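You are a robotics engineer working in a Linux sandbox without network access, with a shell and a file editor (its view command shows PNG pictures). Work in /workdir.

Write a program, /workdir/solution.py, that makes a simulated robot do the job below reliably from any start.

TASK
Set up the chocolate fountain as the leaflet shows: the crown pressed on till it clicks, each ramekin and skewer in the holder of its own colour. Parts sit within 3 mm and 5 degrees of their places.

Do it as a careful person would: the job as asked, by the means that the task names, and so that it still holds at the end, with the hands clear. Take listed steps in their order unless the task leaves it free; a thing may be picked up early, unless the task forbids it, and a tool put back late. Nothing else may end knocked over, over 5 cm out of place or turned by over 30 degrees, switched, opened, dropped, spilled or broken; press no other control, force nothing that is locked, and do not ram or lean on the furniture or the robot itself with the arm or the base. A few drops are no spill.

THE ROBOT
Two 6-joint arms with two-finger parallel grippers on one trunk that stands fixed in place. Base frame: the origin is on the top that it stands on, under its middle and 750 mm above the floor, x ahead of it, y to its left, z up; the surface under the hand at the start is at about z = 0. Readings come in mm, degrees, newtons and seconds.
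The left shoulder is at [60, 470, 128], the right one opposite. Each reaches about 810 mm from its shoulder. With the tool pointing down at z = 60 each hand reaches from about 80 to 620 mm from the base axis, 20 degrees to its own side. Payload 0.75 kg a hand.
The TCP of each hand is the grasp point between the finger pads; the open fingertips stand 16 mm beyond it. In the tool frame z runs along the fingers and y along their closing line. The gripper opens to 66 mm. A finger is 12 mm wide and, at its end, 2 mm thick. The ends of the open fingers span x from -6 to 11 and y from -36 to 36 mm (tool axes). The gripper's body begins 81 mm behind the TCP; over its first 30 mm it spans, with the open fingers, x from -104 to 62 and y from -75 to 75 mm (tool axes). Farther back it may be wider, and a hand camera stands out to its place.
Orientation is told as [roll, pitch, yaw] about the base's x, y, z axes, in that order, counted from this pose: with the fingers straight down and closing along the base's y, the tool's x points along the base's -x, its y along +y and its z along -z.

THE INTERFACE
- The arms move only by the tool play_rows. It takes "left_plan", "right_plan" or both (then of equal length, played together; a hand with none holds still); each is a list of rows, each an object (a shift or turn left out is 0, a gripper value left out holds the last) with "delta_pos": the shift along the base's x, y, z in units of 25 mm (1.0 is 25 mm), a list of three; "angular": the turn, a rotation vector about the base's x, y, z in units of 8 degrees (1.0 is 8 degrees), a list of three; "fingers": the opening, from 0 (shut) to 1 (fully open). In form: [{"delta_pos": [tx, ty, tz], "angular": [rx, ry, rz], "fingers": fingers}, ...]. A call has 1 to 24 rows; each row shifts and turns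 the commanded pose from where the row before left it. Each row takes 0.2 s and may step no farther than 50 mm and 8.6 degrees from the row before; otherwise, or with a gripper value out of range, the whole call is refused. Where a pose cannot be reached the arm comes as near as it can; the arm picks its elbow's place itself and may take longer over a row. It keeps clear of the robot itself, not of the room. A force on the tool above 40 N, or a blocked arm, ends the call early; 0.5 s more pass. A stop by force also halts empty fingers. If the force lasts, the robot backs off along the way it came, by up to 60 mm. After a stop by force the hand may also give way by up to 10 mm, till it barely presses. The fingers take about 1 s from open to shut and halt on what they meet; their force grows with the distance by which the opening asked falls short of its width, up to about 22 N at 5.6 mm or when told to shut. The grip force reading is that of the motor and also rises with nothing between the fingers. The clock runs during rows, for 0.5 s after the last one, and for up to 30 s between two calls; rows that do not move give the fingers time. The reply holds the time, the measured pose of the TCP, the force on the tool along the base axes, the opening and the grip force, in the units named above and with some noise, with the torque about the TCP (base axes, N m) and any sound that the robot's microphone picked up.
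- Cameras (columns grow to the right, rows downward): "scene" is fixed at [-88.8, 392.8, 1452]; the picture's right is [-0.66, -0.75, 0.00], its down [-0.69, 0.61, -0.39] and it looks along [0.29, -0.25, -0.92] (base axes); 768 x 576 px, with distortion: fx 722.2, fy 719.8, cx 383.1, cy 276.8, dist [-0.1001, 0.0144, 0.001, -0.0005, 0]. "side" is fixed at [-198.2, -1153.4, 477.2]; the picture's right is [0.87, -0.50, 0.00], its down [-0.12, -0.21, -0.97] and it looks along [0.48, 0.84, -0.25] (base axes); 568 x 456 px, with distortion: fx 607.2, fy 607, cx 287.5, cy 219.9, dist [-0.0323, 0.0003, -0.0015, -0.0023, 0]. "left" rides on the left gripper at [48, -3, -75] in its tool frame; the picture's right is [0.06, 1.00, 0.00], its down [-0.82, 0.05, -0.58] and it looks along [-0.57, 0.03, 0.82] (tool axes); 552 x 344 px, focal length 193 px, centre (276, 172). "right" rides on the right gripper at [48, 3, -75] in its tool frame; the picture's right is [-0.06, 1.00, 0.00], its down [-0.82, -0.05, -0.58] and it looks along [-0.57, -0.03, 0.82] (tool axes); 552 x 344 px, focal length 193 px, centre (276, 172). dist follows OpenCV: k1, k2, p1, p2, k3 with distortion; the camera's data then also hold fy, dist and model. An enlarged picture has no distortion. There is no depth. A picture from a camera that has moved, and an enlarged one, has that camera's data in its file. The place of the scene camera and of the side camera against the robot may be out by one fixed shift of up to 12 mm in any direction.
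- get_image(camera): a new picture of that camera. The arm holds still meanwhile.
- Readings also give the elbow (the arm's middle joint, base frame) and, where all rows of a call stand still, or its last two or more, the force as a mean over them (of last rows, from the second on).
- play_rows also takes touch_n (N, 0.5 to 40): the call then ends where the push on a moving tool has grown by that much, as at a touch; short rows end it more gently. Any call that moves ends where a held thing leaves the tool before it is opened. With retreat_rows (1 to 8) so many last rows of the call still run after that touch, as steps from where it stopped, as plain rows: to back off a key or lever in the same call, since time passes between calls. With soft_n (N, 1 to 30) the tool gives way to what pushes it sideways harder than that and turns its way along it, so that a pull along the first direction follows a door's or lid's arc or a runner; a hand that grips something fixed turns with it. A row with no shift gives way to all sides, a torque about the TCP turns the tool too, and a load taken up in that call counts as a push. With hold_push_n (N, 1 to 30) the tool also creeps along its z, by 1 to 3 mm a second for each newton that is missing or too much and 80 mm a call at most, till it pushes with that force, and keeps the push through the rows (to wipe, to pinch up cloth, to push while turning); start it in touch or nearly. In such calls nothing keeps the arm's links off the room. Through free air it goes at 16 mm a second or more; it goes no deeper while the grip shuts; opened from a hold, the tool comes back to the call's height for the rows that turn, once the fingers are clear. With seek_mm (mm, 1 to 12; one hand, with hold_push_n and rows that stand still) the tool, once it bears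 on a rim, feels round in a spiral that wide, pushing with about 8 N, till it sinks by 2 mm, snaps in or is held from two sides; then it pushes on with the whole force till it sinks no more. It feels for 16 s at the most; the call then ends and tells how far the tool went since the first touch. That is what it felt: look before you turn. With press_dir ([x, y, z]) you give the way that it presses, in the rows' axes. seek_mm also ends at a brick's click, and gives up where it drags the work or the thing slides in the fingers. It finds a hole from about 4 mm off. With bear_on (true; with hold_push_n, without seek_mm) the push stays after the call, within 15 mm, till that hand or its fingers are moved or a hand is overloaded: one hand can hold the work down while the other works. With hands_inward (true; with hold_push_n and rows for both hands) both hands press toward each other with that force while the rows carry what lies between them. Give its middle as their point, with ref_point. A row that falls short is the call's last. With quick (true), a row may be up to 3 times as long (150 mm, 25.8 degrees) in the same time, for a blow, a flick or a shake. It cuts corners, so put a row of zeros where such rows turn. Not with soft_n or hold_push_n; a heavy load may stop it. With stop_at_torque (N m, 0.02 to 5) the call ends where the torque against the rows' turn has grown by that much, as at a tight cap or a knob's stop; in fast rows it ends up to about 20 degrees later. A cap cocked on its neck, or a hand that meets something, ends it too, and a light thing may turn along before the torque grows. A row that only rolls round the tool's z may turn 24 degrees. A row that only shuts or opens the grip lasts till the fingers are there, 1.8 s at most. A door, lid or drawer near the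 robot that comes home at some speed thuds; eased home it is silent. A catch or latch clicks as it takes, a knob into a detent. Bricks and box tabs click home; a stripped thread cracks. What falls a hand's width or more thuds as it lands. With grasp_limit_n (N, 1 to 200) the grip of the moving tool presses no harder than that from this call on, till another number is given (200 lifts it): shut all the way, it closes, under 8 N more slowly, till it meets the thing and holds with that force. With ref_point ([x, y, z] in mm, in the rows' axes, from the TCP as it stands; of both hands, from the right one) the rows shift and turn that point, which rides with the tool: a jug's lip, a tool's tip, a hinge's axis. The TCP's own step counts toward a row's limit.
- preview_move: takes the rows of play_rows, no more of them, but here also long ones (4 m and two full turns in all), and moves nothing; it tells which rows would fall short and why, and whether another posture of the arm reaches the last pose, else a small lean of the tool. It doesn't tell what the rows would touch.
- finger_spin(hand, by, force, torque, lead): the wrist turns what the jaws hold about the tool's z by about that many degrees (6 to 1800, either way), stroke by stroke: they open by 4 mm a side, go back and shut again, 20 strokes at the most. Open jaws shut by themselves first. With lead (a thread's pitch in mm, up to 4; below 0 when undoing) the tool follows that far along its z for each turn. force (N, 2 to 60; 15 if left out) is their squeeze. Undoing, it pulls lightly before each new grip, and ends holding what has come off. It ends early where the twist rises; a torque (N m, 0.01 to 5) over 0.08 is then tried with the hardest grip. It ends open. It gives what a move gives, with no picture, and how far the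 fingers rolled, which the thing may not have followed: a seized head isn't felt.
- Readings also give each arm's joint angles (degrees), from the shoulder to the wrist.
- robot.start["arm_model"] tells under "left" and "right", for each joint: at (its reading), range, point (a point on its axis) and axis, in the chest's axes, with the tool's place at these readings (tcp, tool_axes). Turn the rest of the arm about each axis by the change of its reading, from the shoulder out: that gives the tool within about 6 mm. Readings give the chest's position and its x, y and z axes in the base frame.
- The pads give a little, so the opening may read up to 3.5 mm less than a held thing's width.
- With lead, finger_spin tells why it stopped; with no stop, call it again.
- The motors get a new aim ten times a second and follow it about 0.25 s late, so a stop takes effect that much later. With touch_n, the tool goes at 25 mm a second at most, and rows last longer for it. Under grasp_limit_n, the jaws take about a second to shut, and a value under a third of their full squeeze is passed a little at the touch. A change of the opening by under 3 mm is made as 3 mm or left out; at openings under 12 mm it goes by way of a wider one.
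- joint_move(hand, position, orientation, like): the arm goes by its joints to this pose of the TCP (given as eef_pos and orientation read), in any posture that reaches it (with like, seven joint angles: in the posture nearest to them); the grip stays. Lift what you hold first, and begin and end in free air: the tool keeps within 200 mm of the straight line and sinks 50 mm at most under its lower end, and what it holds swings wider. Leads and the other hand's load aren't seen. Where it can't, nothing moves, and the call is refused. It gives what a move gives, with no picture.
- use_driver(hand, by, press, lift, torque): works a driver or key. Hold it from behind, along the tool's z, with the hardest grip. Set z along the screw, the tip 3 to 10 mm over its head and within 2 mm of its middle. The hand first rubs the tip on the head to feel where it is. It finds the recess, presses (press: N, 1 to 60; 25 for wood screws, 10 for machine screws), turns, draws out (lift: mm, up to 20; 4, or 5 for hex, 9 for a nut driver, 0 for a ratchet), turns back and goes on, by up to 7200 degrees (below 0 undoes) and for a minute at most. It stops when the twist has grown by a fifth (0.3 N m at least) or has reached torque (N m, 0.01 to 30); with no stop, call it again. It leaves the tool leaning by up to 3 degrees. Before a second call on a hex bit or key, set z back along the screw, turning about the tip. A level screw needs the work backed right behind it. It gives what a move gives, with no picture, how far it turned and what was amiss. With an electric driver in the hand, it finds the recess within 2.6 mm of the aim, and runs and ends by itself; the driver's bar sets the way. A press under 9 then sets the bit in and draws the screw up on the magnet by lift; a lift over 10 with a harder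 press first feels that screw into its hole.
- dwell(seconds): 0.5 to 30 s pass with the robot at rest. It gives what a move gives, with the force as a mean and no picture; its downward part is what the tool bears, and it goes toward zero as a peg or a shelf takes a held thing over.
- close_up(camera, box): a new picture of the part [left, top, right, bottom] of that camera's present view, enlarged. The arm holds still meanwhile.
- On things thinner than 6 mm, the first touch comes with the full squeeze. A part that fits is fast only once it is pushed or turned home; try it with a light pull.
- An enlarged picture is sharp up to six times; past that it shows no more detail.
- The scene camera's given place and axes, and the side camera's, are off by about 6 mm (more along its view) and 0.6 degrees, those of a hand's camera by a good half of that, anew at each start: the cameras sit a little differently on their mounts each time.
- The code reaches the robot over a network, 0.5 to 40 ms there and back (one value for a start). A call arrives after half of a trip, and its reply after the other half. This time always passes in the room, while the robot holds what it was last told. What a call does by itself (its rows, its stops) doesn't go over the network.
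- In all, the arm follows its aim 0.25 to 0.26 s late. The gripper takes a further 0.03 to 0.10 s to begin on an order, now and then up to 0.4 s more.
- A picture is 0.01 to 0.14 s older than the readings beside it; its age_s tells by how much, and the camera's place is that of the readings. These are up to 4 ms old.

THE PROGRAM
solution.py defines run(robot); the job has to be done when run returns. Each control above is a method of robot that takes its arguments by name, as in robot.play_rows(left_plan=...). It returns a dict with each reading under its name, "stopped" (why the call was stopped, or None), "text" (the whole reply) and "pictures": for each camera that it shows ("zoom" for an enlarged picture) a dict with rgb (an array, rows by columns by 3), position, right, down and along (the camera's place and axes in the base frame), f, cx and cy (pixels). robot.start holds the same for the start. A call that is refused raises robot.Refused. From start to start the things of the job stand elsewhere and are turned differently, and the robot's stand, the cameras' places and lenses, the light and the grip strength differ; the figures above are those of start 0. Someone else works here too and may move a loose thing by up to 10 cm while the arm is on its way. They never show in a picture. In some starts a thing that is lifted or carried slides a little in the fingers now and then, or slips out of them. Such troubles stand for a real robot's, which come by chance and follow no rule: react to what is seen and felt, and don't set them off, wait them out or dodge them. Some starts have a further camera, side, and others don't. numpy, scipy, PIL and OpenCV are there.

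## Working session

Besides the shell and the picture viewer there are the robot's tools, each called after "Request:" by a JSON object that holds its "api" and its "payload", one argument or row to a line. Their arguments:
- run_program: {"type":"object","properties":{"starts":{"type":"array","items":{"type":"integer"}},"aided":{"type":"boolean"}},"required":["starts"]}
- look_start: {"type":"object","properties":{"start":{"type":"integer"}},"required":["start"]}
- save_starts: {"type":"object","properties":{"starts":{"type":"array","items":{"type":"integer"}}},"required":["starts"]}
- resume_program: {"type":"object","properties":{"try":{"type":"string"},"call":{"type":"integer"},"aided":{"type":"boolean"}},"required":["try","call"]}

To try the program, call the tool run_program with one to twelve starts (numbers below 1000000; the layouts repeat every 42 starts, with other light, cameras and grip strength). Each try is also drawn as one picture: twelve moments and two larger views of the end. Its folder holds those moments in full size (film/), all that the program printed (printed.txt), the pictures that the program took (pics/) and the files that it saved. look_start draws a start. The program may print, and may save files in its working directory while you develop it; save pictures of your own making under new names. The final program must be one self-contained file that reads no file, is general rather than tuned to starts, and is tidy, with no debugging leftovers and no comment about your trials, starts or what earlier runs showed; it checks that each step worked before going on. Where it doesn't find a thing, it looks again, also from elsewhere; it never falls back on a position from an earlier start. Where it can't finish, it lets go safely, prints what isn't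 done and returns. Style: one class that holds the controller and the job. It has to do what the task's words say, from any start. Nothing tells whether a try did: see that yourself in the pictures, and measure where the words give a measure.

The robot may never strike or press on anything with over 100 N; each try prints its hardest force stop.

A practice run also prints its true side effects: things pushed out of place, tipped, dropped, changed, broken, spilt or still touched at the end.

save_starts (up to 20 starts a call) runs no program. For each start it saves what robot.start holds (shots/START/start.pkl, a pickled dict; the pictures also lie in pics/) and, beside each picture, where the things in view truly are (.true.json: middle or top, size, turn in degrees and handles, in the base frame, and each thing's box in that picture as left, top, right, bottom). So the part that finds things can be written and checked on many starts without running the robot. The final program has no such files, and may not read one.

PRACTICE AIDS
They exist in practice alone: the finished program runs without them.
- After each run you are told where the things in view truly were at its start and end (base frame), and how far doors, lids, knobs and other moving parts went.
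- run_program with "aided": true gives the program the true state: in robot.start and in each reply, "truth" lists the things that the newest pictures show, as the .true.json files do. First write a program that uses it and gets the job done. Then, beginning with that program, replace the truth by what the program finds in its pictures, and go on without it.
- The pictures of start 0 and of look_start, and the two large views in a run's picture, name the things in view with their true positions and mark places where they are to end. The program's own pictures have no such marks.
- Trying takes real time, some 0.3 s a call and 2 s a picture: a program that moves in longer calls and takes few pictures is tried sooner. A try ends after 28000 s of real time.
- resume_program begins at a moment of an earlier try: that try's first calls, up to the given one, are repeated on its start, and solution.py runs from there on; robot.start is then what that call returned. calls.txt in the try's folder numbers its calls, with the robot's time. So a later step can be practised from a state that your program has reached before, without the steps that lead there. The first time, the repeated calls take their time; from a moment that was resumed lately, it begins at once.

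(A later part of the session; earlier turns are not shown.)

```bash
cd /workdir/dev; cat src/d_job.py | sed -n 1,520p
```

```text
class FountainJob:
    """The controller of both arms and the job that they do."""

    def __init__(self, robot):
        self.robot = robot
        self.troubles = (RuntimeError, ValueError, robot.Refused)
        self.reading = robot.start
        self.overview = robot.start["pictures"]["scene"]
        self.scene_fix = np.eye(4)
        self.arms = {side: self.new_arm(side) for side in SHOULDERS}
        self.base = self.rack = None
        self.fixtures, self.parts, self.sightings, self.sockets = [], [], [], []
        self.holder_colours, self.last_glance = {}, None
        self.clicked = False
        self.stance, self.failed_stances, self.least_gap = None, [], GAPS[0]
        self.last_trouble = "it would not stay in place"

    def new_arm(self, side):
        joints, picture = self.read_joints(side), self.robot.start["pictures"][side]
        mount = inverse(self.read_tool(side)) @ camera_pose(picture)
        sunk = np.array([0, 0.7, 0.7, 0, 0, 0])
        return Record(side=side, command=chain(SHOULDERS[side], joints + lag(joints, sunk))[0], way=sunk,
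                      bias=np.zeros(6), offsets=np.zeros(6), shoulder=np.array(SHOULDERS[side]),
                      home=np.array(SHOULDERS[side]), picture=picture, told_mount=mount, mount=mount, lens=1.0,
                      opening=FULL_OPENING, part=None, grip=None, hold=None, sighted=False, parked=False)

    # ------------------------------------------------------------ moving

    def read_tool(self, side):
        rotation = Rotation.from_euler("xyz", self.reading[side + "_orientation"], degrees=True).as_matrix()
        return pose(rotation @ DOWNWARD, self.reading[side + "_eef_pos"])

    def read_joints(self, side, tool=None):
        told = np.radians(self.reading[side + "_joint angles"])[[0, 1, 3, 4, 5, 6]] * JOINT_SIGNS[side]
        joints = solve(SHOULDERS[side], self.read_tool(side) if tool is None else tool, told)
        return joints if abs(joints - told).max() < 2 * DEG else told

    def joints(self, arm):
        return self.read_joints(arm.side) + arm.offsets

    def tool(self, arm):
        return chain(arm.shoulder, self.joints(arm))[0]

    def play(self, arm, targets):
        """Sends the poses as rows.  False if the robot stopped short."""
        rows = []
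        for target in targets:
            shift = target[:3, 3] - arm.command[:3, 3]
            rotation = to_vector(target[:3, :3] @ arm.command[:3, :3].T) / DEG
            count = max(1, math.ceil(max(norm(shift) / 49, norm(rotation) / 8.5)))
            rows += [{"delta_pos": (shift / count / 25).tolist(), "angular": (rotation / count / 8).tolist(),
                      "fingers": 0.0 if arm.part else arm.opening / FULL_OPENING}] * count
            arm.command = target
        for first in range(0, len(rows), 24):
            self.reading = self.robot.play_rows(**{arm.side + "_plan": rows[first:first + 24]})
            if arm.part and arm.part.kind == "crown":
                self.clicked |= any(sound in str(self.reading.get("heard")) for sound in ("snap", "click"))
            if self.reading["stopped"]:
                arm.command, arm.way = self.read_tool(arm.side), np.zeros(6)
                return False
            if any(key.startswith(arm.side + " hand out of reach") for key in self.reading):
                joints = self.read_joints(arm.side)
                arm.command = chain(SHOULDERS[arm.side], joints + arm.bias + lag(joints, arm.way))[0]
                return False
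        return True

    def halt(self):
        return RuntimeError("the arm was stopped: " + (self.reading["stopped"] or "it can't reach there"))

    def swing(self, arm, joints):
        """Goes by the joints, which alone takes the wrist through its straight posture."""
        arm.way, arm.parked = np.sign(joints - self.joints(arm)), False
        told = joints - arm.offsets + arm.bias + lag(joints, arm.way)
        tool = chain(SHOULDERS[arm.side], told)[0]
        self.reading = self.robot.joint_move(
            hand=arm.side, position=tool[:3, 3].tolist(),
            orientation=Rotation.from_matrix(tool[:3, :3] @ DOWNWARD).as_euler("xyz", degrees=True).tolist(),
            like=np.insert(told * JOINT_SIGNS[arm.side] / DEG, 2, 0).tolist())
        arm.command = self.read_tool(arm.side) if self.reading["stopped"] else tool
        if self.reading["stopped"]:
            raise self.halt()

    def follow(self, arm, path, learn=0.5):
        """Moves through the joint angles, leading each joint by its lag, and learns from what is left."""
        passed, moved, commands = self.joints(arm), np.zeros(6, bool), []
        arm.way, arm.parked = 0.6 * arm.way, False
        for joints in path:
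            moving = abs(joints - passed) > LEAST_STEP
            arm.way = np.where(moving, np.sign(joints - passed), arm.way)
            passed, moved = np.where(moving, joints, passed), moved | moving
            commands.append(passed - arm.offsets + arm.bias + lag(passed, arm.way))
        through = self.play(arm, chain(SHOULDERS[arm.side], np.array(commands + commands[-1:]))[0])
        if through:
            arm.bias = np.clip(arm.bias + learn * moved * (passed - self.joints(arm)), -2 * DEG, 2 * DEG)
        return through

    def line(self, arm, goal, step):
        """Joint angles along the straight way of the tool to the goal."""
        start, joints = self.tool(arm), self.joints(arm)
        shift, rotation = goal[:3, 3] - start[:3, 3], to_vector(goal[:3, :3] @ start[:3, :3].T)
        count, path = math.ceil(max(norm(shift) / step, norm(rotation) / (5 * DEG), 1)), []
        for share in np.arange(1, count + 1) / count:
            joints = solve(arm.shoulder, pose(from_vector(share * rotation) @ start[:3, :3],
                                              start[:3, 3] + share * shift), joints)
            path.append(joints)
        if np.isnan(path).any():
            raise RuntimeError("out of reach")
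        return path

    def glide(self, arm, goal, step=12, learn=0.5):
        if not self.follow(arm, self.line(arm, goal, step), learn):
            raise self.halt()

    def settle(self, arm, goal, point, aside, below, above):
        """Corrects the tool's pose till a point that rides with it is near enough to its aim, or is blocked."""
        bias, last = arm.bias, np.inf
        for _ in range(6):
            tool = self.tool(arm)
            error = apply(tool, point) - apply(goal, point)
            level = -below <= error[2] <= above
            if level and norm(error[:2]) <= aside and norm(to_vector(tool[:3, :3] @ goal[:3, :3].T)) < DEG:
                return
            if error[2] > max(above + 3, last - 1):
                arm.bias = bias
                return
            last = error[2]
            self.follow(arm, self.line(arm, shifted(goal, UP * (error[2] - 0.3) * level), 4))
            if self.reading["stopped"]:
                raise self.halt()

    def set_fingers(self, arm, opening):
        """Opens or shuts the fingers and tells how far apart they end."""
        self.reading = self.robot.play_rows(**{arm.side + "_plan": [{"fingers": opening / FULL_OPENING}]})
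        return self.reading[arm.side + "_opening"]

    # ------------------------------------------------------------ keeping clear

    def spheres(self, arm, joints, opening, load=None):
        """Centres and radii of spheres that cover the hand, its load (a part and its hold) and the arm."""
        tool, (shoulder, elbow, _, wrist) = chain(arm.shoulder, joints)
        hand = [finger_spheres(round(opening)), GRIPPER]
        if load:
            points = apply(load[1], surface_points(load[0].kind))
            hand.append(np.c_[points, np.zeros(len(points))])
        hand = np.concatenate(hand)
        links = [wrist + share * (elbow - wrist) for share in np.linspace(0, 1, 7)]
        links += [elbow + share * (shoulder - elbow) for share in (0.2, 0.4, 0.6)]
        return (np.concatenate([apply(tool, hand[:, :3]), np.stack(links, -2)], -2),
                np.r_[hand[:, 3], np.full(len(links), LINK_RADIUS)])

    def floor(self, points, margin=0):
        """Height of the board or the table under the points."""
        local = apply(inverse(self.rack), points)[..., :2]
        return BOARD_TOP * ((local > BOARD[0] - margin) & (local < BOARD[1] + margin)).all(-1)

    def room_gap(self, points):
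        """Distance from the mast, table, leaflet and wall; before the survey, from all that may stand about."""
        gap = np.minimum(norm(points[:, :2]) - 45, 60)
        if self.rack is None:
            over_base = 140 - norm(points[:, :2] - self.base.frame[:2, 3]) if self.base else -np.inf
            return np.minimum(gap, np.maximum(points[:, 2] - 175, np.minimum(over_base, points[:, 2] - 90)))
        x, y, z = apply(inverse(self.rack), points).T
        leaflet = np.maximum.reduce([(30 - x + 0.25 * z) * 0.97, z - 330, abs(y - 277) - 260])
        crockery = np.maximum(y - TABLE[0][1] + 20, points[:, 2] - 70)
        board = np.maximum.reduce([BOARD[0][0] - x, x - BOARD[1][0], BOARD[0][1] - y, y - BOARD[1][1],
                                   z - BOARD_TOP + 4])
        return np.minimum.reduce([gap, leaflet, crockery, board, 190 - x, z + 4])

    def clearance(self, arm, joints, opening, load=None, ignore=(), close=()):
        """For each set of joint angles, the least gap to anything.  Near the close parts less will do."""
        centres, radii = self.spheres(arm, joints, opening, load)
        points = centres.reshape(-1, 3)
        gap = self.room_gap(points)
        for thing in self.fixtures + self.parts:
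            if thing.frame is not None and not among(thing, ignore) and not (load and thing is load[0]):
                slack = 6 * among(thing, close)
                gap = np.minimum(gap, distance_from(SHAPES[thing.kind], thing.frame, points) + slack)
        other = self.other(arm)
        if not other.parked and not among(other, ignore):
            for centre, radius in zip(*self.spheres(other, self.joints(other), other.opening)):
                gap = np.minimum(gap, norm(points - centre) - radius)
        gap, hand = gap.reshape(centres.shape[:-1]) - radii, centres[..., :-3, :]
        pedestal = norm(hand - (*arm.shoulder[:2], 57)) - 121 - radii[:-3]
        return np.minimum(gap.min(-1), pedestal.min(-1))

    def other(self, arm):
        return next(other for other in self.arms.values() if other is not arm)

    def waypoints(self, arm, start, goal):
        """Postures to pass through: raised above both ends, and scattered between them."""
        rng, found = np.random.default_rng(0), []
        for joints in (start, goal):
            tool, inward = chain(arm.shoulder, joints)[0], -polar(1, joints[0] / DEG)
            offsets = [up * UP + back * inward for up, back in
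                       ((40, 0), (30, 60), (100, 0), (100, 90), (170, 40), (170, 160), (260, 120), (260, 260))]
            offsets += [30 * UP - back * tool[:3, 2] for back in (40, 100)]
            found.append(solve(arm.shoulder, shifted(tool, np.array(offsets)), joints))
        found.append(start + rng.random((90, 1)) * (goal - start)
                     + rng.normal((0, -15, -10, 0, 0, 0), (20, 20, 25, 15, 20, 15), (90, 6)) * DEG)
        found = np.concatenate(found)
        bent = (found[:, 2] > ELBOW_STRAIGHT + 15 * DEG) & (abs(found[:, 4]) > 12 * DEG)
        return found[bent & ((found > LOWEST + 4 * DEG) & (found < HIGHEST - 4 * DEG)).all(1)]

    def route(self, arm, start, goal):
        """Joint angles along the shortest clear way over the waypoints."""
        load = (arm.part, arm.hold) if arm.part else None
        opening = max(arm.opening, self.reading[arm.side + "_opening"])
        ends = self.clearance(arm, np.array([start, goal]), opening, load)

        def is_clear(path):
            need = np.minimum(ends[0] + 0.15 * span(start, path), ends[1] + 0.15 * span(goal, path)) - 3
            return self.clearance(arm, path, opening, load) >= np.minimum(need, 18)

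        stops = self.waypoints(arm, start, goal)
        stops = np.concatenate([[start, goal], stops[is_clear(stops)]])
        lengths, legs = span(stops[:, None], stops) + 30, {}
        for _ in range(600):
            total, before = dijkstra(lengths, indices=1, return_predecessors=True)
            if total[0] == np.inf:
                break
            way = [0]
            while way[-1] != 1:
                way.append(before[way[-1]])
            for a, b in zip(way, way[1:]):
                if (a, b) not in legs:
                    leg = np.linspace(stops[a], stops[b], math.ceil(lengths[a, b] / 11) + 1)[1:]
                    if not is_clear(leg).all():
                        lengths[a, b] = lengths[b, a] = np.inf
                        break
                    legs[a, b] = leg[::-3][::-1]
            else:
                return np.concatenate([legs[pair] for pair in zip(way, way[1:])])
        raise RuntimeError("no clear way")

    def travel(self, arm, goal):
        """Takes the arm through free air to the goal's joint angles."""
        arm.shoulder = arm.home
        for _ in range(2):
            path = self.route(arm, self.joints(arm), goal)
            if len(path) > 1:
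                path = np.insert(path, -1, (path[-2] + 2 * goal) / 3, 0)
            path = path[(abs(path[:, 4]) > 8 * DEG) | (np.arange(len(path)) == len(path) - 1)]
            for leg in np.split(path, np.flatnonzero(np.diff(np.sign(path[:, 4]))) + 1):
                if self.joints(arm)[4] * np.sign(leg[0, 4]) < 6 * DEG:
                    self.swing(arm, leg[0])
                if not self.follow(arm, leg):
                    raise self.halt()
            if abs(self.joints(arm) - goal).max() < 8 * DEG:
                return
        raise RuntimeError("the arm did not arrive")

    def approach(self, arm, tool, offset):
        """Travels to a pose that lies off the tool's final one, in the posture of that."""
        self.travel(arm, solve(arm.shoulder, shifted(tool, offset), solve(arm.shoulder, tool)))

    def park(self, arm):
        """Folds the arm away to its own side, out of the scene camera's view."""
        if not arm.parked:
            self.travel(arm, np.radians([np.sign(arm.shoulder[1]) * 50, -15, 85, 0, 100, 0]))
            arm.parked = True

    def park_both(self):
        for arm in self.arms.values():
            self.park(arm)

    # ------------------------------------------------------------ looking

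    def take_view(self, camera, points, margin):
        """A view from the scene or a hand camera, enlarged to the points and a margin round them."""
        arm = self.arms.get(camera)
        whole = arm.picture if arm else self.overview
        size = np.array(whole["rgb"].shape[1::-1])
        frame = self.tool(arm) @ arm.mount if arm else self.scene_fix @ camera_pose(whole)
        local = apply(inverse(frame), np.reshape(points, (-1, 3)))
        depth = np.maximum(local[:, 2:], 30)
        flat = local[:, :2] / depth
        if whole.get("dist") is not None:
            flat = flat * (1 + whole["dist"][0] * (flat ** 2).sum(1, keepdims=True))
        low, high = (np.clip((whole["cx"], whole["cy"]) + whole["f"] * corner, 0, size)
                     for corner in ((flat - margin / depth).min(0), (flat + margin / depth).max(0)))
        reach = np.clip(((high - low) / size).max(), 1 / 6, 1) * size / 2
        centre = np.clip((low + high) / 2, reach, size - reach)
        box = np.clip(np.r_[centre - reach, centre + reach], 0, np.r_[size, size])
        picture = self.robot.close_up(camera=camera, box=box.tolist())["pictures"]["zoom"]
        if arm:
            told = self.read_joints(camera, camera_pose(picture) @ inverse(arm.told_mount))
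            view = make_view(picture, chain(arm.shoulder, told + arm.offsets)[0] @ arm.mount, arm.lens)
            view.told = told
            self.mask_fingers(arm, view)
        else:
            view = make_view(picture, self.scene_fix @ camera_pose(picture))
            self.mask_arms(view)
        view.camera = camera
        return view

    def mask_fingers(self, arm, view):
        inner = self.reading[arm.side + "_opening"] / 2
        for side in (-1, 1):
            sections = [[(x, side * y, z + 1) for x in (low - 1, high + 1) for y in (inner - 0.3, inner + thick + 3)]
                        for z, low, high, thick in FINGER[:-1]]
            for first, second in zip(sections, sections[1:]):
                cover(view, apply(inverse(arm.mount), first + second))

    def mask_arms(self, view):
        for arm in self.arms.values():
            centres, radii = self.spheres(arm, self.joints(arm), arm.opening)
            local = apply(inverse(view.frame), centres)
            radii = radii + np.where(radii < LINK_RADIUS, 8, 32)
            for (x, y), radius in zip(pixels(view, local), radii * view.focal / local[:, 2]):
                cv2.circle(view.mask, (int(x), int(y)), int(radius), 1, -1)

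    def others(self, things):
        return bodies(other for other in self.fixtures + self.parts
                      if other.frame is not None and not among(other, things))

    def fit_part(self, view, part, frame, shift, tilt):
        """Fits a part that lies within about shift mm and tilt degrees of frame; the fit holds its pose."""
        fits, threaded = [], part.kind == "auger"
        pivot = next((apply(self.tool(arm), PADS) for arm in self.arms.values() if arm.part is part),
                     middle(part.kind, frame))
        for spin in np.arange(6 if threaded else 1) * np.pi / 3:
            guess = frame @ pose(turn(2, spin))
            fits.append(locate(view, [(SHAPES[part.kind], guess)], pivot,
                               doubt_of(guess, shift, tilt, 25 if threaded else 0.1), self.others([part])))
            fits[-1].frame, fits[-1].view, fits[-1].kind = fits[-1].move @ guess, view, part.kind
        return max(fits, key=lambda fit: fit.merit)

    def look_at(self, camera, part, shift, tilt, view=None, least=FOUND):
        """Finds a part again near where it should be.  False if it doesn't show there."""
        view = view or self.take_view(camera, outline(part), 10 + 3 * shift)
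        fit = self.fit_part(view, part, part.frame, shift, tilt)
        if fit.score < least + 0.15:
            wider = self.fit_part(view, part, part.frame, 2.5 * shift, 3 * tilt)
            fit = wider if wider.score > fit.score + 0.12 else fit
        if fit.score >= least:
            part.frame, part.trust = fit.frame, max(part.trust, fit.evidence)
        return fit.score >= least

    def check_grip(self, arm):
        if abs(self.reading[arm.side + "_opening"] - arm.opening) > 4:
            raise RuntimeError("the " + arm.part.kind + " has slipped")

    def look_in_hand(self, arm, view=None):
        """Measures how the part really sits between the fingers, in which it may have slid or swung."""
        self.check_grip(arm)
        part = arm.part
        part.frame = self.tool(arm) @ arm.hold
        view = view or self.take_view(arm.side, outline(part), 20)
        tool = view.frame @ inverse(arm.mount)
        fit = self.fit_part(view, part, tool @ arm.hold, *((0.3, 0.3) if arm.sighted else (1.2, 2.5)))
        if fit.score < FOUND and arm.sighted:
            arm.sighted = False
            raise RuntimeError("the skewer has moved in the fingers")
        if fit.score < {"skewer": FOUND, "auger": 0.46}.get(part.kind, 0.58):
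            guesses = [shifted(tool @ arm.hold, -slide * UP) for slide in (8, 20, 32, 44)]
            guesses += [tool @ twist(np.r_[0, 0, 0, 0, swing * DEG, 0], PADS) @ arm.hold
                        for swing in range(-60, 61, 15)]
            other = max((self.fit_part(view, part, frame, 4, 6) for frame in guesses), key=lambda fit: fit.score)
            fit = other if other.score > fit.score + 0.08 else fit
        if fit.score < FOUND:
            raise RuntimeError("the " + part.kind + " doesn't show in the hand")
        part.frame, arm.hold = fit.frame, inverse(tool) @ fit.frame

    def look_at_shaft(self, arm, expected):
        """Where the held skewer's shaft ends, and how plainly; not at all where another part may hide that."""
        frame = self.tool(arm) @ arm.hold
        view = self.take_view(arm.side, apply(frame, [-55 * UP, 128 * UP]), 12)
        around = apply(frame, np.concatenate([circle(5, expected + z, 6) for z in (-5, 10)]))
        if hidden(bodies(part for part in self.parts if part.placed), view.frame[:3, 3], around).any():
            return expected, 0.0
        return shaft_end(view, view.frame @ inverse(arm.mount) @ arm.hold, expected)

    def sight_tip(self, arm):
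        """Corrects a held skewer's tilt, which its outline hardly tells, by where views agree that its tip is."""
        self.look_in_hand(arm)
        over, votes = self.over_seat(arm, KINDS["skewer"].rise - 2), []
        inward = over[:3, 1] * np.sign(over[:3, 1] @ (self.base.frame - self.seat(arm.part))[:3, 3])
        for aside in (13, 20, -22, 16, -13, 10):
            self.glide(arm, shifted(over, aside * inward))
            votes.append(self.look_at_shaft(arm, 0))
            ends, weights = np.transpose(votes)
            agree = abs(ends - ends[:, None]) < 3.5
            support = np.where(agree, 1, -0.5) @ weights
            if support.max() > 1.15:
                end, eye = np.average(ends, weights=weights * agree[support.argmax()]), arm.mount[:3, 3]
                tip, seen = apply(arm.hold, [0 * UP, end * UP]) - eye
                lever = tip + eye - PADS
                swing = np.cross(lever, seen * norm(tip) / norm(seen) - tip) / (lever @ tip / norm(tip)) ** 2
                arm.hold, arm.sighted = twist(np.r_[0, 0, 0, swing], PADS) @ arm.hold, True
                return
        raise RuntimeError("the skewer's tip doesn't show")

    def check_entered(self, arm):
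        """Makes sure that a lowered skewer's shaft goes into its holder's mouth, and not past it."""
        mouth = 26 - self.height(arm)
        end, plainness = self.look_at_shaft(arm, mouth)
        if plainness > 0.5 and abs(end - mouth) > 10:
            raise RuntimeError("the skewer has missed its holder")

    def lookout(self, arm, target, aside=0, lean=0, roll=0, beyond=0, nearest=320):
        """Joint angles from which the hand camera looks at the target or beyond it, or None."""
        bearing = math.atan2(*(target - arm.shoulder)[1::-1]) / DEG + aside
        rotation = turn(2, bearing * DEG) @ turn(1, -lean * DEG) @ DOWNWARD @ turn(2, roll * DEG)
        camera, distances = pose(rotation) @ arm.mount, np.arange(nearest, nearest + 130, 15)[:, None]
        tools = pose(rotation, target + polar(beyond, bearing) - camera[:3, 3] - distances * camera[:3, 2])
        return next((joints for joints in solve(arm.shoulder, tools)
                     if strain(joints) < 6 and self.clearance(arm, joints, FULL_OPENING) > 19), None)

    def looks(self, places, margin):
        """Lists of places with a view of each: first from the scene camera, then from a hand above them."""
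        square = np.array([(x, y, z) for x in (-CELL, CELL) for y in (-CELL, CELL) for z in (0, 60)])
        self.park_both()
        yield [(place, self.take_view("scene", place + square, margin)) for place in places]
        for arm in self.arms.values():
            for place in places:
                joints = self.lookout(arm, place, lean=-15) if place[1] * np.sign(arm.shoulder[1]) > -150 else None
                if joints is not None and self.attempt(self.travel, arm, joints):
                    yield [(place, self.take_view(arm.side, place + square, margin))]
            self.park(arm)

    # ------------------------------------------------------------ calibrating

    def find_base(self):
        for tiles in self.looks([np.array([350, y, BOARD_TOP]) for y in (-110, 130)], 130):
            rough = [(score, frame, view) for place, view in tiles for score, frame in scan(
                view, SHAPES["base"], pose(turn(2, np.arange(0, 360, 8) * DEG), place), CELL, 6)]
            rough.sort(key=lambda found: -found[0])
            if rough:
                view = self.take_view(rough[0][2].camera, rough[0][1][:3, 3], 180)
                fits = [(locate(view, [(SHAPES["base"], frame)], frame[:3, 3], doubt_of(frame, 7, 0.7, 4)), frame)
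                        for _, frame, _ in rough[:4]]
                fit, frame = max(fits, key=lambda pair: pair[0].score)
                if fit.score >= FOUND:
                    return fit.move @ frame
        raise RuntimeError("the base doesn't show")

    def calibrate(self):
        """Finds each arm's joint offsets and camera mount, and the base's true place, from views of it."""
        rough = self.base.frame
        for arm in self.arms.values():
            self.park(self.other(arm))
            for stance in LOOKOUTS:
                joints = self.lookout(arm, self.base.frame[:3, 3] + 40 * UP, *stance)
                if joints is None:
                    continue
                self.travel(arm, joints)
                view = self.take_view(arm.side, apply(self.base.frame, circle(140, 20, 12)), 15)
                known = len(self.seen_by(arm)) > 2
                doubt = np.diag([4 if known else 6] * 3 + [(1 if known else 3) * DEG] * 3) ** 2
                fit = locate(view, bodies([self.base]), view.frame[:3, 3], doubt, lens_doubt=0.01)
                if fit.score >= FOUND:
                    loose = fit.doubt + np.diag([0.4] * 3 + [0.1 * DEG] * 3 + [0.001]) ** 2
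                    self.sightings.append(Record(
                        side=arm.side, told=view.told, lens=arm.lens * (1 + fit.motion[6]),
                        camera=inverse(fit.move @ self.base.frame) @ view.frame,
                        weight=inverse(np.linalg.cholesky(loose))))
                    self.adjust(rough)
            if len(self.seen_by(arm)) < 3:
                raise RuntimeError("the " + arm.side + " hand's camera doesn't see the base")

    def seen_by(self, arm):
        return [seen for seen in self.sightings if seen.side == arm.side]

    def adjust(self, rough):
        """Sets the base's place and the arms' errors to what best explains all sightings."""
        spread = np.r_[10, 10, DEG, np.tile(np.r_[np.radians([1, 1.5, 1.5, 2, 2, 3]), [2] * 3, [4] * 3,
                                                  [0.4 * DEG] * 3, 0.008], 2)]

        def errors(values):
            out, values = [values], values * spread
            self.base.frame = pose(turn(2, math.atan2(rough[1, 0], rough[0, 0]) + values[2]),
                                   np.r_[rough[:2, 3] + values[:2], BOARD_TOP])
            for arm, own in zip(self.arms.values(), values[3:].reshape(2, -1)):
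                arm.shoulder = arm.home = SHOULDERS[arm.side] + own[6:9]
                arm.offsets, arm.lens = own[:6], 1 + own[15]
                arm.mount = arm.told_mount @ twist(own[9:15], np.zeros(3))
                mine = self.seen_by(arm)
                if mine:
                    model = chain(arm.shoulder, np.array([seen.told for seen in mine]) + arm.offsets)[0] @ arm.mount
                    real = self.base.frame @ np.array([seen.camera for seen in mine])
                    off = np.c_[model[:, :3, 3] - real[:, :3, 3],
                                to_vector(model[:, :3, :3] @ np.swapaxes(real[:, :3, :3], 1, 2)),
                                [seen.lens - arm.lens for seen in mine]]
                    out += [seen.weight @ row for seen, row in zip(mine, off)]
            return np.concatenate(out)

        errors(least_squares(errors, np.zeros(len(spread)), loss="soft_l1", f_scale=2, max_nfev=12).x)

    def register_scene(self):
        """Corrects the scene camera's pose so that it shows the base where the hands found it."""
        self.park_both()
        centre = self.base.frame[:3, 3]
        view = self.take_view("scene", centre, 170)
        lever = np.eye(6)
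        lever[:3, 3:] = np.cross(np.eye(3), centre - view.frame[:3, 3]).T
        fit = locate(view, bodies([self.base]), centre, lever @ np.diag([7.0] * 3 + [0.5 * DEG] * 3) ** 2 @ lever.T)
        if fit.score < FOUND:
            raise RuntimeError("the base is not where the hands saw it")
        self.scene_fix = inverse(fit.move) @ self.scene_fix
        for name, (places, radius, height) in HOLDERS.items():
            self.holder_colours[name] = np.array([
                colour_at(view, apply(fit.move @ self.base.frame, at + circle(radius, height, 40)),
                          [(SHAPES["base"], fit.move @ self.base.frame)]) for at in places])

    # ------------------------------------------------------------ finding the parts

    @staticmethod
    def resting_poses(name, tilt, place):
        """Poses of a part that lies so tilted at a place, facing every way."""
        item = SHAPES[name][0]
        count = max(1, round(2 * np.pi * math.sin(tilt * DEG) * item.radius / 10))
        rotations = turn(2, np.arange(count) * 2 * np.pi / count) @ turn(1, tilt * DEG)
        height = -(surface_points(name) @ rotations[0, 2]).min()
        return pose(rotations, place - rotations @ item.middle * (1, 1, 0) + height * UP)

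    def height_over(self, points, part):
        """How far the points are from the board, the table and all that is known there but the part."""
        gap = points[:, 2] - self.floor(points, -8)
        for shape, frame in self.others([part]):
            gap = np.minimum(gap, distance_from(shape, frame, points))
```

```bash
cd /workdir/dev; cat src/d_job.py | sed -n 520,950p
```

```text
            gap = np.minimum(gap, distance_from(shape, frame, points))
        return gap

    def rested(self, part, frame, view):
        """The pose slid along the line of sight, which tells distance poorly, to where the part bears."""
        ray = middle(part.kind, frame) - view.frame[:3, 3]
        if frame[2, 2] > 0.98 and part.kind in ("auger", "skewer"):
            drop = 2 * BOARD_TOP - frame[2, 3]
            return shifted(frame, ray / ray[2] * drop) if abs(drop) < 25 else frame
        slides = np.arange(-60, 61)[:, None] * ray / norm(ray)
        points = (apply(frame, surface_points(part.kind)) + slides[:, None]).reshape(-1, 3)
        bears = self.height_over(points, part).reshape(len(slides), -1).min(1) < 0.5
        return shifted(frame, min(slides[1:][bears[1:] & ~bears[:-1]], key=norm, default=0 * UP))

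    def on_table(self, points):
        """Whether the points are over the table, and not over the robot's feet or behind the leaflet."""
        local = apply(inverse(self.rack), points)[:, :2]
        feet = np.min([norm(points[:, :2] - shoulder[:2]) for shoulder in SHOULDERS.values()], 0)
        return (((local > TABLE[0]) & (local < TABLE[1])).all(1) & (feet > 118) & (points[:, 0] > NEAR_EDGE)
                & (self.room_gap(points * (1, 1, 0) + 30 * UP) > 0))

    def is_free(self, part, frame):
        """Whether the part could lie there without being inside something else."""
        points, centre = apply(frame, surface_points(part.kind)), middle(part.kind, frame)
        if (not self.on_table(centre[None])[0] or points[:, 2].min() < -14
                or any(norm(centre - spot) < 15 for spot in part.refuted)):
            return False
        for thing in [self.base] + self.parts:
            if thing is not part and thing.frame is not None:
                alike = thing.kind == part.kind or not (thing is self.base or thing.placed)
                reach = max(0.6 * SHAPES[thing.kind][0].profile[:, 0].max(), 15)
                if alike and norm((centre - middle(thing.kind, thing.frame))[:2]) < reach:
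                    return False
                if (distance_from(SHAPES[thing.kind], thing.frame, points) < 0.5).mean() > 0.2:
                    return False
        return True

    def newness(self, part, frame):
        """How much of the part, at frame, lies where the table has changed since it was last surely seen."""
        points = surface_points(part.kind)
        points = apply(frame, points[norm(points[:, :2]) > 4])
        return changed_share(part.backdrop.view, self.last_glance,
                             points[~hidden(self.others([part]), self.last_glance.frame[:3, 3], points)])

    def is_genuine(self, part, fit):
        """Whether a fit shows the part itself, and not edges of things that are known to be there."""
        view, frame = fit.view, fit.frame
        sight = middle(part.kind, frame) - view.frame[:3, 3]
        if not fit.score or part.kind == "skewer" and abs(sight @ frame[:3, 2]) > 0.99 * norm(sight):
            return False
        whole = visible_edges(view, [(SHAPES[part.kind], frame)], cropped=False)
        if len(fit.edges.points) < 0.45 * len(whole.points):
            return False
        if part.backdrop and norm(frame[:3, 3] - part.backdrop.place[:3, 3]) > 30 and self.newness(part, frame) < 0.55:
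            return False
        known = visible_edges(view, self.others([part]), gap=2, most=20000).points
        gaps = KDTree(pixels(view, known)).query(pixels(view, fit.edges.points))[0] * norm(sight) / view.focal
        return (gaps < 0.9).mean() < 0.55 and self.is_free(part, self.rested(part, frame, view))

    def fit_upright(self, part, tiles):
        """The best fits of the part standing upright anywhere on the tiles."""
        hits = [hit + (view,) for place, view in tiles
                for hit in scan(view, SHAPES[part.kind], [pose(position=place)], CELL, 5)]
        hits = sorted((hit for hit in hits if self.is_free(part, hit[1])), key=lambda hit: -hit[0])
        fits = sorted((self.fit_part(view, part, frame, (4, 4, 6), 6) for _, frame, view in hits[:5]),
                      key=lambda fit: -fit.score)
        return [self.look_closer(fit.view.camera, part, fit.frame, (2, 2, 5), 5) for fit in fits[:1]]

    def fit_lying(self, part, view, spot):
        """The best fits of the part lying near a spot in any tilt."""
        shape, tilts = SHAPES[part.kind], KINDS[part.kind].rests
        if part.kind == "skewer" and part.tries < 5:
            tilts = (76, 88, 100)
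        elif part.backdrop or part.tries > 1:
            tilts += tuple(tilt for tilt in range(0, 181, 18) if min(abs(np.subtract(tilts, tilt))) > 8)
        hits = [hit for tilt in tilts for hit in scan(
            view, shape, self.resting_poses(part.kind, tilt, spot), 5 + 0.7 * shape[0].radius, 3, 1)]
        hits.sort(key=lambda hit: -hit[0])
        fits = [self.fit_part(view, part, frame, (3, 3, 5), 7) for _, frame in hits[:30]]
        return sorted(fits, key=lambda fit: -fit.evidence)[:5]

    def oddities(self, tiles):
        """Spots on the table that stand out from the wood and that no known thing accounts for."""
        ticks = np.arange(-CELL - 30, CELL + 31, 2.0)
        square, known = np.stack(np.broadcast_arrays(ticks[:, None], ticks, 15), -1), []
        for thing in self.fixtures + self.parts:
            for item in SHAPES[thing.kind] if thing.frame is not None else ():
                points = apply(thing.frame, surface_points(item.name) + item.at)
                known.append(points[points[:, 2] > 2 * BOARD_TOP + 4] if among(thing, self.fixtures) else points)
        plans = []
        for place, view in tiles:
            view, grid = Record(**{**vars(view), "mask": view.mask.copy()}), place + square
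            for points in filter(len, known):
                local = apply(inverse(view.frame), points)
                if local[:, 2].min() > 20:
                    cover(view, local)
            plans.append((view, grid, self.on_table(grid.reshape(-1, 3)).reshape(len(ticks), -1)))
        spots = sorted(odd_spots(plans), key=lambda odd: -odd[0] / (1 + (norm(odd[1] - self.base.frame[:3, 3]) < 140)))
        return [spot * (1, 1, 0) + self.floor(spot) * UP for _, spot in spots[:7]]

    def novelties(self, part):
        """Spots that have changed since the part was last seen at rest; the one that it left comes last."""
        view, reach, spots = self.last_glance, SHAPES[part.kind][0].radius, []
        scale = view.focal / view.frame[2, 3]
        strength = cv2.GaussianBlur(changes(part.backdrop.view, view), (0, 0), 0.3 * reach * scale)
        summits = np.argwhere((strength == cv2.dilate(strength, np.ones((9, 9)))) & (strength > 0.03))
        for k in peaks(summits, strength[tuple(summits.T)], 20, 0.5 * reach * scale):
            ray = view.frame[:3, :3] @ np.r_[summits[k, ::-1] - view.centre, view.focal]
            points = view.frame[:3, 3] + ray / ray[2] * (np.arange(260, -2, -2)[:, None] - view.frame[2, 3])
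            spots.append(points[(self.height_over(points, part) < 1).argmax()])
        spots = [spot for spot in spots if self.on_table(spot[None])[0]][:6]
        return sorted(spots, key=lambda spot: norm((spot - middle(part.kind, part.backdrop.place))[:2]) < 0.7 * reach)

    def accept(self, parts, fits, least):
        """Notes the best of these rival fits if it is good enough; else gives them all back."""
        for fit in sorted(fits, key=lambda fit: -fit.evidence):
            part = missing(parts).get(fit.kind)
            if part and fit.evidence >= least and self.is_genuine(part, fit):
                self.note(part, fit)
                return []
        return fits

    def search_spots(self, parts, camera, spots, doubtful=()):
        """Seeks parts in any tilt at the spots, and takes the best doubtful fits last.  True if all show."""
        doubtful = list(doubtful)
        for spot in spots:
            if missing(parts):
                view = self.take_view(camera, spot, 110)
                doubtful += self.accept(parts, [fit for part in missing(parts).values()
                                                for fit in self.fit_lying(part, view, spot)], CERTAIN)
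        for _ in parts:
            self.accept(parts, doubtful, LIKELY + 0.03)
        return not missing(parts)

    def search(self, parts, tiles):
        """Seeks parts on the tiles: upright anywhere, then in any tilt at the oddities.  True if all show."""
        doubtful = []
        for name in [part.kind for part in parts if part.kind != "skewer"]:
            doubtful += self.accept(parts, self.fit_upright(missing(parts)[name], tiles), CERTAIN)
        return self.search_spots(parts, tiles[0][1].camera, self.oddities(tiles), doubtful)

    def look_closer(self, camera, part, frame, shift, tilt):
        view = self.take_view(camera, apply(frame, surface_points(part.kind)), 10 + 2 * np.max(shift))
        return self.fit_part(view, part, frame, shift, tilt)

    def note(self, part, fit):
        """Records where a part was found.  It keeps the colour that it had, unless it is another of its kind."""
        if part.kind in HOLDERS:
            colour = colour_of(fit)
            lost = [other for other in self.parts if other.kind == part.kind and other.frame is None]
            if all(other.colour is not None for other in lost):
                twin = min(lost, key=lambda other: norm(other.colour - colour))
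                colour, twin.colour = twin.colour, part.colour
            part.colour = colour
        part.frame, part.trust = self.rested(part, fit.frame, fit.view), fit.evidence

    def match_colours(self):
        """Gives each loose ramekin and skewer the free holder that is most like it in colour."""
        for name, colours in self.holder_colours.items():
            parts = [part for part in self.parts if part.kind == name and part.colour is not None]
            free = [k for k in range(len(colours)) if all(part.holder != k for part in parts if part.placed)]
            loose = [part for part in parts if not part.placed]
            if loose:
                for i, k in zip(*linear_sum_assignment([norm(colours[free] - part.colour) ** 2 for part in loose])):
                    loose[i].holder = free[k]

    def rate_rack(self, view, rack):
        """Merit and pose of the six places along a rack's line whose outlines and colours best suit the skewers."""
        def fit_rack(frame):
            fit = locate(view, [(SHAPES["full rack"], frame)], frame[:3, 3], doubt_of(frame, (3, 3, 1), 0.3, 2))
            return fit.move @ frame

        rack, sample, merits = fit_rack(rack), Record(kind="skewer"), []
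        fits = [self.fit_part(view, sample, rack @ pose(position=(0, SOCKET_PITCH * (k - 5.5), 0)), 1.5, 2)
                for k in range(12)]
        scores = np.array([fit.score if len(fit.edges.points) >= 25 else FOUND for fit in fits])
        colours = np.array([colour_of(fit) for fit in fits])
        for six in (slice(k, k + 6) for k in range(7)):
            merits.append(scores[six].mean() * likeness(colours[six], self.holder_colours["skewer"]))
        return max(merits), fit_rack(rack @ pose(position=(0, SOCKET_PITCH * (np.argmax(merits) - 3), 0)))

    def find_rack(self, tiles):
        """Finds the row of skewers, and with it the board, which has to carry the base, and the leaflet."""
        yaws, hits, camera = turn(2, np.arange(-6, 7, 3) * DEG), [], tiles[0][1].camera
        for place, view in tiles:
            for score, frame in scan(view, SHAPES["full rack"], pose(yaws, place + BOARD_TOP * UP), CELL, 3):
                base = (self.base.frame - frame)[:2, 3]
                if (base > BOARD[0] + 60).all() and (base < BOARD[1] - 60).all():
                    hits.append((score, frame))
        places, scores = np.array([frame[:3, 3] * (1, 0.2, 1) for _, frame in hits]), np.array([s for s, _ in hits])
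        ends = np.array([(0, y * SOCKET_PITCH, z) for y in (-6, 6) for z in (0, 130)])
        rated = [self.rate_rack(self.take_view(camera, apply(hits[k][1], ends), 15), hits[k][1])
                 for k in peaks(places, scores, 6, 15)]
        merit, rack = max(rated, key=lambda pair: pair[0], default=(0, None))
        if merit < FOUND:
            return False
        self.rack = pose(turn(2, math.atan2(rack[1, 0], rack[0, 0])), rack[:3, 3] * (1, 1, 0))
        self.fixtures.append(Record(kind="rack", frame=rack))
        self.sockets = [rack @ pose(position=socket) for socket in SOCKETS]
        view = self.take_view(camera, apply(rack, ends * (1, 0.45, 1)), 15)
        for socket in self.sockets:
            part = self.add_part("skewer")
            fit = self.fit_part(view, part, socket, 1, 2)
            if fit.score >= FOUND and len(fit.edges.points) >= 40:
                self.note(part, fit)
        return True

    def add_part(self, name):
        self.parts.append(Record(kind=name, frame=None, last_seen=None, refuted=[], colour=None, holder=None,
                                 spot=None, placed=False, tries=0, backdrop=None, trust=0))
        return self.parts[-1]

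    def survey(self):
        """Finds the parts; any that doesn't show yet is sought again when its turn comes."""
        looks = self.looks(WORKSPACE, 45)
        tiles = next(looks)
        if not any(self.find_rack(some) for some in itertools.chain([tiles], looks)):
            raise RuntimeError("the skewers' rack doesn't show")
        self.park_both()
        for name in ("basin",) + ON_THE_TOWER[:3] + ("tower", "auger") + ("ramekin",) * 3 + ("crown",):
            self.add_part(name)
        self.search([part for part in self.parts if part.frame is None], tiles)
        self.fixtures += [Record(kind="stand", frame=pose(position=part.frame[:3, 3]))
                          for part in self.parts if part.kind == "auger" and part.frame is not None]
        self.match_colours()
        # Far holders are filled first, so that nothing stands between the hand's camera and the next one.
        self.parts.sort(key=lambda part: (ORDER.index(part.kind), 0 if part.holder is None else -self.seat(part)[0, 3]))

    def glance(self):
        """Looks over the whole table, checks loose parts where it has changed, and keeps the view for later."""
        self.park_both()
        view = self.take_view("scene", WORKSPACE, CELL)
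        self.last_glance = Record(**{name: getattr(view, name)
                                     for name in ("frame", "focal", "centre", "size", "rgb", "mask")})
        self.review([part for part in self.parts if part.backdrop and part.frame is not None and not part.placed
                     and self.newness(part, part.frame) > 0.3])
        for part in self.parts:
            if part.frame is not None and part.last_seen is None:
                part.backdrop = Record(view=self.last_glance, place=part.frame)

    def find_again(self, part):
        """Seeks a part that is not where it was: there first, then where the table has changed, then all over."""
        if part.backdrop and self.newness(part, part.backdrop.place) < 0.3:
            part.backdrop = None
        guesses = [(part.last_seen, 5, 8)] if part.last_seen is not None else []
        if part.kind not in HOLDERS or part.holder is not None:
            guesses.append((self.seat(part), (3, 3, 5), 6))
        if part.kind == "skewer":
            guesses += [(socket, 1.5, 2) for socket in self.sockets if self.is_free(part, socket)]
        self.accept([part], [self.look_closer("scene", part, *guess) for guess in guesses], 0.62)
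        if not (part.frame is not None or part.backdrop and self.search_spots([part], "scene", self.novelties(part))
                or any(self.search([part], tiles) for tiles in self.looks(WORKSPACE, 45))):
            part.refuted.clear()
            raise RuntimeError("the " + part.kind + " can't be found")
        self.match_colours()

    @staticmethod
    def lose(part):
        if part.frame is not None:
            part.last_seen, part.frame, part.placed = part.frame, None, False

    def review(self, parts):
        """Checks with the scene camera that parts in plain sight are where they should be."""
        def is_missing(fit):
            return len(fit.edges.points) >= 30 and fit.score < FOUND

        parts = [part for part in parts if part.frame is not None and not among(part, self.held())]
        if parts:
            view = self.take_view("scene", np.concatenate([outline(part) for part in parts]), 15)
            for part in parts:
                shift = 1.2 if part.placed and part.kind != "skewer" else 2.5
                if (is_missing(self.fit_part(view, part, part.frame, shift, shift))
                        and is_missing(self.look_closer("scene", part, part.frame, shift, shift))):
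                    self.lose(part)

    def review_base(self):
        """Follows the base, and what stands on it, if the scene camera shows that it has moved."""
        placed, frame = [part for part in self.parts if part.placed], self.base.frame
        view = self.take_view("scene", frame[:3, 3], 170)
        fit = locate(view, bodies([self.base]), frame[:3, 3], doubt_of(frame, (3, 3, 0.1), 0.02, 1.5),
                     self.others([self.base]))
        move = fit.move
        if fit.score < FOUND - 0.1 and len(fit.edges.points) > 100:
            found = self.find_base()
            move = pose(turn(2, math.atan2(found[1, 0], found[0, 0])), (*found[:2, 3], BOARD_TOP)) @ inverse(frame)
        if norm(apply(move @ frame, circle(120, 0, 4)) - apply(frame, circle(120, 0, 4))).max() > 1.5:
            for thing in [self.base] + placed:
                thing.frame = move @ thing.frame

    # ------------------------------------------------------------ choosing grips

    def held(self):
        return [arm.part for arm in self.arms.values() if arm.part]

    def seat(self, part):
        """Where the part is to go: its place on the base, or a spot where it is set aside."""
        if part.spot is not None:
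            return part.spot
        holder = HOLDERS[part.kind][0][part.holder] if part.kind in HOLDERS else 0
        return self.base.frame @ pose(position=KINDS[part.kind].seat * UP + holder)

    def lift_for(self, part, grip):
        """How far the part has to be raised to come free, also from the fountain itself."""
        off = apply(inverse(self.seat(part)), part.frame[:3, 3])
        return max(grip.lift, (KINDS[part.kind].rise - off[2]) * (norm(off[:2]) < 15))

    def hold_for(self, part, grip, lean):
        """The part's pose in the tool's frame when the tool leans by so many degrees from its axis."""
        rotation, point = turn(1, -lean * DEG) @ DOWNWARD, apply(part.frame, (grip.low + 6) * UP)
        depth = min(grip.depth, max(3.0, point[2] - self.floor(point) - 1.5))
        corner = 6.25 * abs(math.sin(lean * DEG))
        height = depth * math.cos(lean * DEG) + (grip.low + corner if abs(lean) <= 90 else grip.high - corner)
        return inverse(pose(rotation, height * UP - rotation @ (3.2, 0, FINGER[0, 0] - depth)))

    @staticmethod
    def wide_enough(part):
        if part.kind == "skewer" and part.frame[2, 2] < 0.5:
            return 19
        return min(FULL_OPENING, max(KINDS[part.kind].width + 12, 26))

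    @staticmethod
    def way_out(tool, frame, name):
        """The shift that takes the open fingers off a part."""
        back = -tool[..., :3, 2] + 0.4 * UP
        tips = apply(inverse(frame), apply(tool, (3, 0, FINGER[0, 0])))
        above = np.maximum(0, SHAPES[name][0].profile[:, 1].max() - tips[..., 2])
        return back / norm(back)[..., None] * (28 + np.minimum(above, 25))[..., None]

    def stances(self, arm, part, grip, hold, frame, rise, spins):
        """Cost and tool pose for each way round a part at frame: to come or go open, and to lift or lower it."""
        tools = frame @ pose(turn(2, spins)) @ inverse(hold)
        out, joints = self.way_out(tools, frame, part.kind), solve(arm.shoulder, tools)
        moves = [solve(arm.shoulder, shifted(tools, shift), joints)
                 for shift in (out / 2, out, rise * UP / 2, rise * UP)]
        cost = strain(joints)
        for moved in moves:
            cost = np.maximum(cost, strain(moved))
            cost[abs(moved - joints).max(1) > 50 * DEG] = np.inf
        for failed in self.failed_stances:
            unlike = ((tools - failed)[:, :3] ** 2 / (0.4, 0.4, 0.4, 40 ** 2)).sum((1, 2))
            cost += 4 * np.exp(-unlike)
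        able = np.flatnonzero(cost < np.inf)
        if len(able):
            was, part.frame = part.frame, frame
            away = [] if self.other(arm).part and frame is was else [self.other(arm)]
            gaps = [self.clearance(arm, posture[able], self.wide_enough(part), ignore=away, close=[part]) + more
                    for posture, more in ((joints, 0), (moves[0], 0), (moves[1], -3))]
            gaps += [self.clearance(arm, posture[able], grip.width, ignore=away + [part]) for posture in moves[2:]]
            gaps, part.frame = np.array(gaps), was
            cost[able] += np.where(gaps.min(0) < self.least_gap, np.inf, (np.maximum(0, 14 - gaps) ** 2).sum(0) / 50)
        return cost, tools

    def best_stance(self, arm, part, grip, hold, frame, rise, near=None):
        """Cost and tool pose of the cheapest stance; with near, among those close to that tool pose."""
        spins, extra = np.arange(0, 360, 10) * DEG, 0
        if frame[2, 2] < 0.9:
            spins = np.r_[spins, math.atan2(frame[2, 1], frame[2, 0]) + np.array([0, np.pi])]
        if near is not None:
            between = inverse(frame) @ near @ hold
            turns = np.array([0, -5, 5, -10, 10, -15, 15])
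            spins = math.atan2(between[1, 0] - between[0, 1], between[0, 0] + between[1, 1]) + turns * DEG
            extra = abs(turns) / 5
        cost, tools = self.stances(arm, part, grip, hold, frame, rise, spins)
        return cost.min(), tools[(cost + extra).argmin()]

    def plan(self, part, goal, rise, arms=None, grip=None):
        """The best arm and lean to take the part where it lies and bring it to the goal; cost inf if none."""
        grip, best = grip or KINDS[part.kind], Record(cost=np.inf)
        lift = 0 if among(part, self.held()) else self.lift_for(part, grip)
        for lean in sorted(grip.leans, key=lambda lean: abs(lean - grip.lean)):
            hold = self.hold_for(part, grip, lean)
            for arm in arms or self.arms.values():
                cost = ((lean - grip.lean) / min(30, np.ptp(grip.leans) / 3)) ** 2
                if cost < best.cost:
                    more, tool = self.best_stance(arm, part, grip, hold, part.frame, lift)
                    cost += more
                if cost < best.cost:
                    cost += self.best_stance(arm, part, grip, hold, goal, rise)[0]
                if cost < best.cost:
                    best = Record(cost=cost, arm=arm, grip=grip, hold=hold, tool=tool, lift=lift, lean=lean)
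        return best

    def spare_poses(self, part):
        """Poses in which the part can be set down with room round it: upright ones, then lying ones."""
        grid = np.array([(x, y, 0.0) for x in range(130, int(self.rack[0, 3]) - 70, 15) for y in range(-400, 401, 15)])
        reach = SHAPES[part.kind][0].radius + 8
        level = self.floor(grid, reach) == self.floor(grid, -reach)
        grid[:, 2] = self.floor(grid)
        room = np.minimum.reduce([norm(grid[:, :2] - shoulder[:2]) - 170 for shoulder in SHOULDERS.values()]
                                 + [norm(grid[:, :2]) - 90])
        for thing in self.fixtures + self.parts:
            if thing is not part and thing.frame is not None:
                for item in SHAPES[thing.kind]:
                    centre = apply(thing.frame, item.at + item.middle)
                    room = np.minimum(room, norm((grid - centre)[:, :2]) - item.radius)
        grid, room = grid[level & (room > reach)], room[level & (room > reach)]
        merit = np.minimum(room - reach, 35) - 0.1 * norm(grid - self.base.frame[:3, 3] * (0.8, 0.3, 1))
        spots = grid[peaks(grid, merit, 6, 70)]
        poses = [pose(position=spot) for spot in spots if part.kind != "skewer"]
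        tilts = (83, 68) if part.kind == "skewer" else [tilt for tilt in KINDS[part.kind].rests if tilt > 80]
        for tilt, spot in itertools.product(tilts, spots[:2]):
            frames = self.resting_poses(part.kind, tilt, spot)
            poses += list(frames[::len(frames) // 6])
        return poses

    def plan_relay(self, part, limit):
        """A plan that sets the part down where a second grip can bring it home, both cheaper than limit."""
        was, best = part.frame, Record(cost=np.inf)
        for spot in self.spare_poses(part):
            part.frame = spot
            onward = self.plan(part, self.seat(part), KINDS[part.kind].rise).cost
            part.frame = was
            if onward < min(limit, best.cost):
                plan = self.plan(part, spot, KINDS[part.kind].lift)
                plan.cost, plan.spot = max(plan.cost, onward), spot
                best = plan if plan.cost < min(limit, best.cost) else best
            if best.cost < 4:
                break
        return best

    def plan_passing(self, part):
        """A plan that brings a skewer to its holder by way of the other hand."""
        was, best = part.frame, Record(cost=np.inf)
        for placer in self.arms.values():
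            part.frame = self.meeting()
            onward = self.plan(part, self.seat(part), KINDS[part.kind].rise, [placer]).cost
            part.frame = was
            for arm, grip, bother in ((self.other(placer), BY_THE_NECK, 3), (placer, BY_THE_END, 8)):
                if onward + bother < best.cost:
                    plan = self.plan(part, self.meeting(), 0, [arm], grip)
                    plan.cost = max(plan.cost, onward) + bother
```

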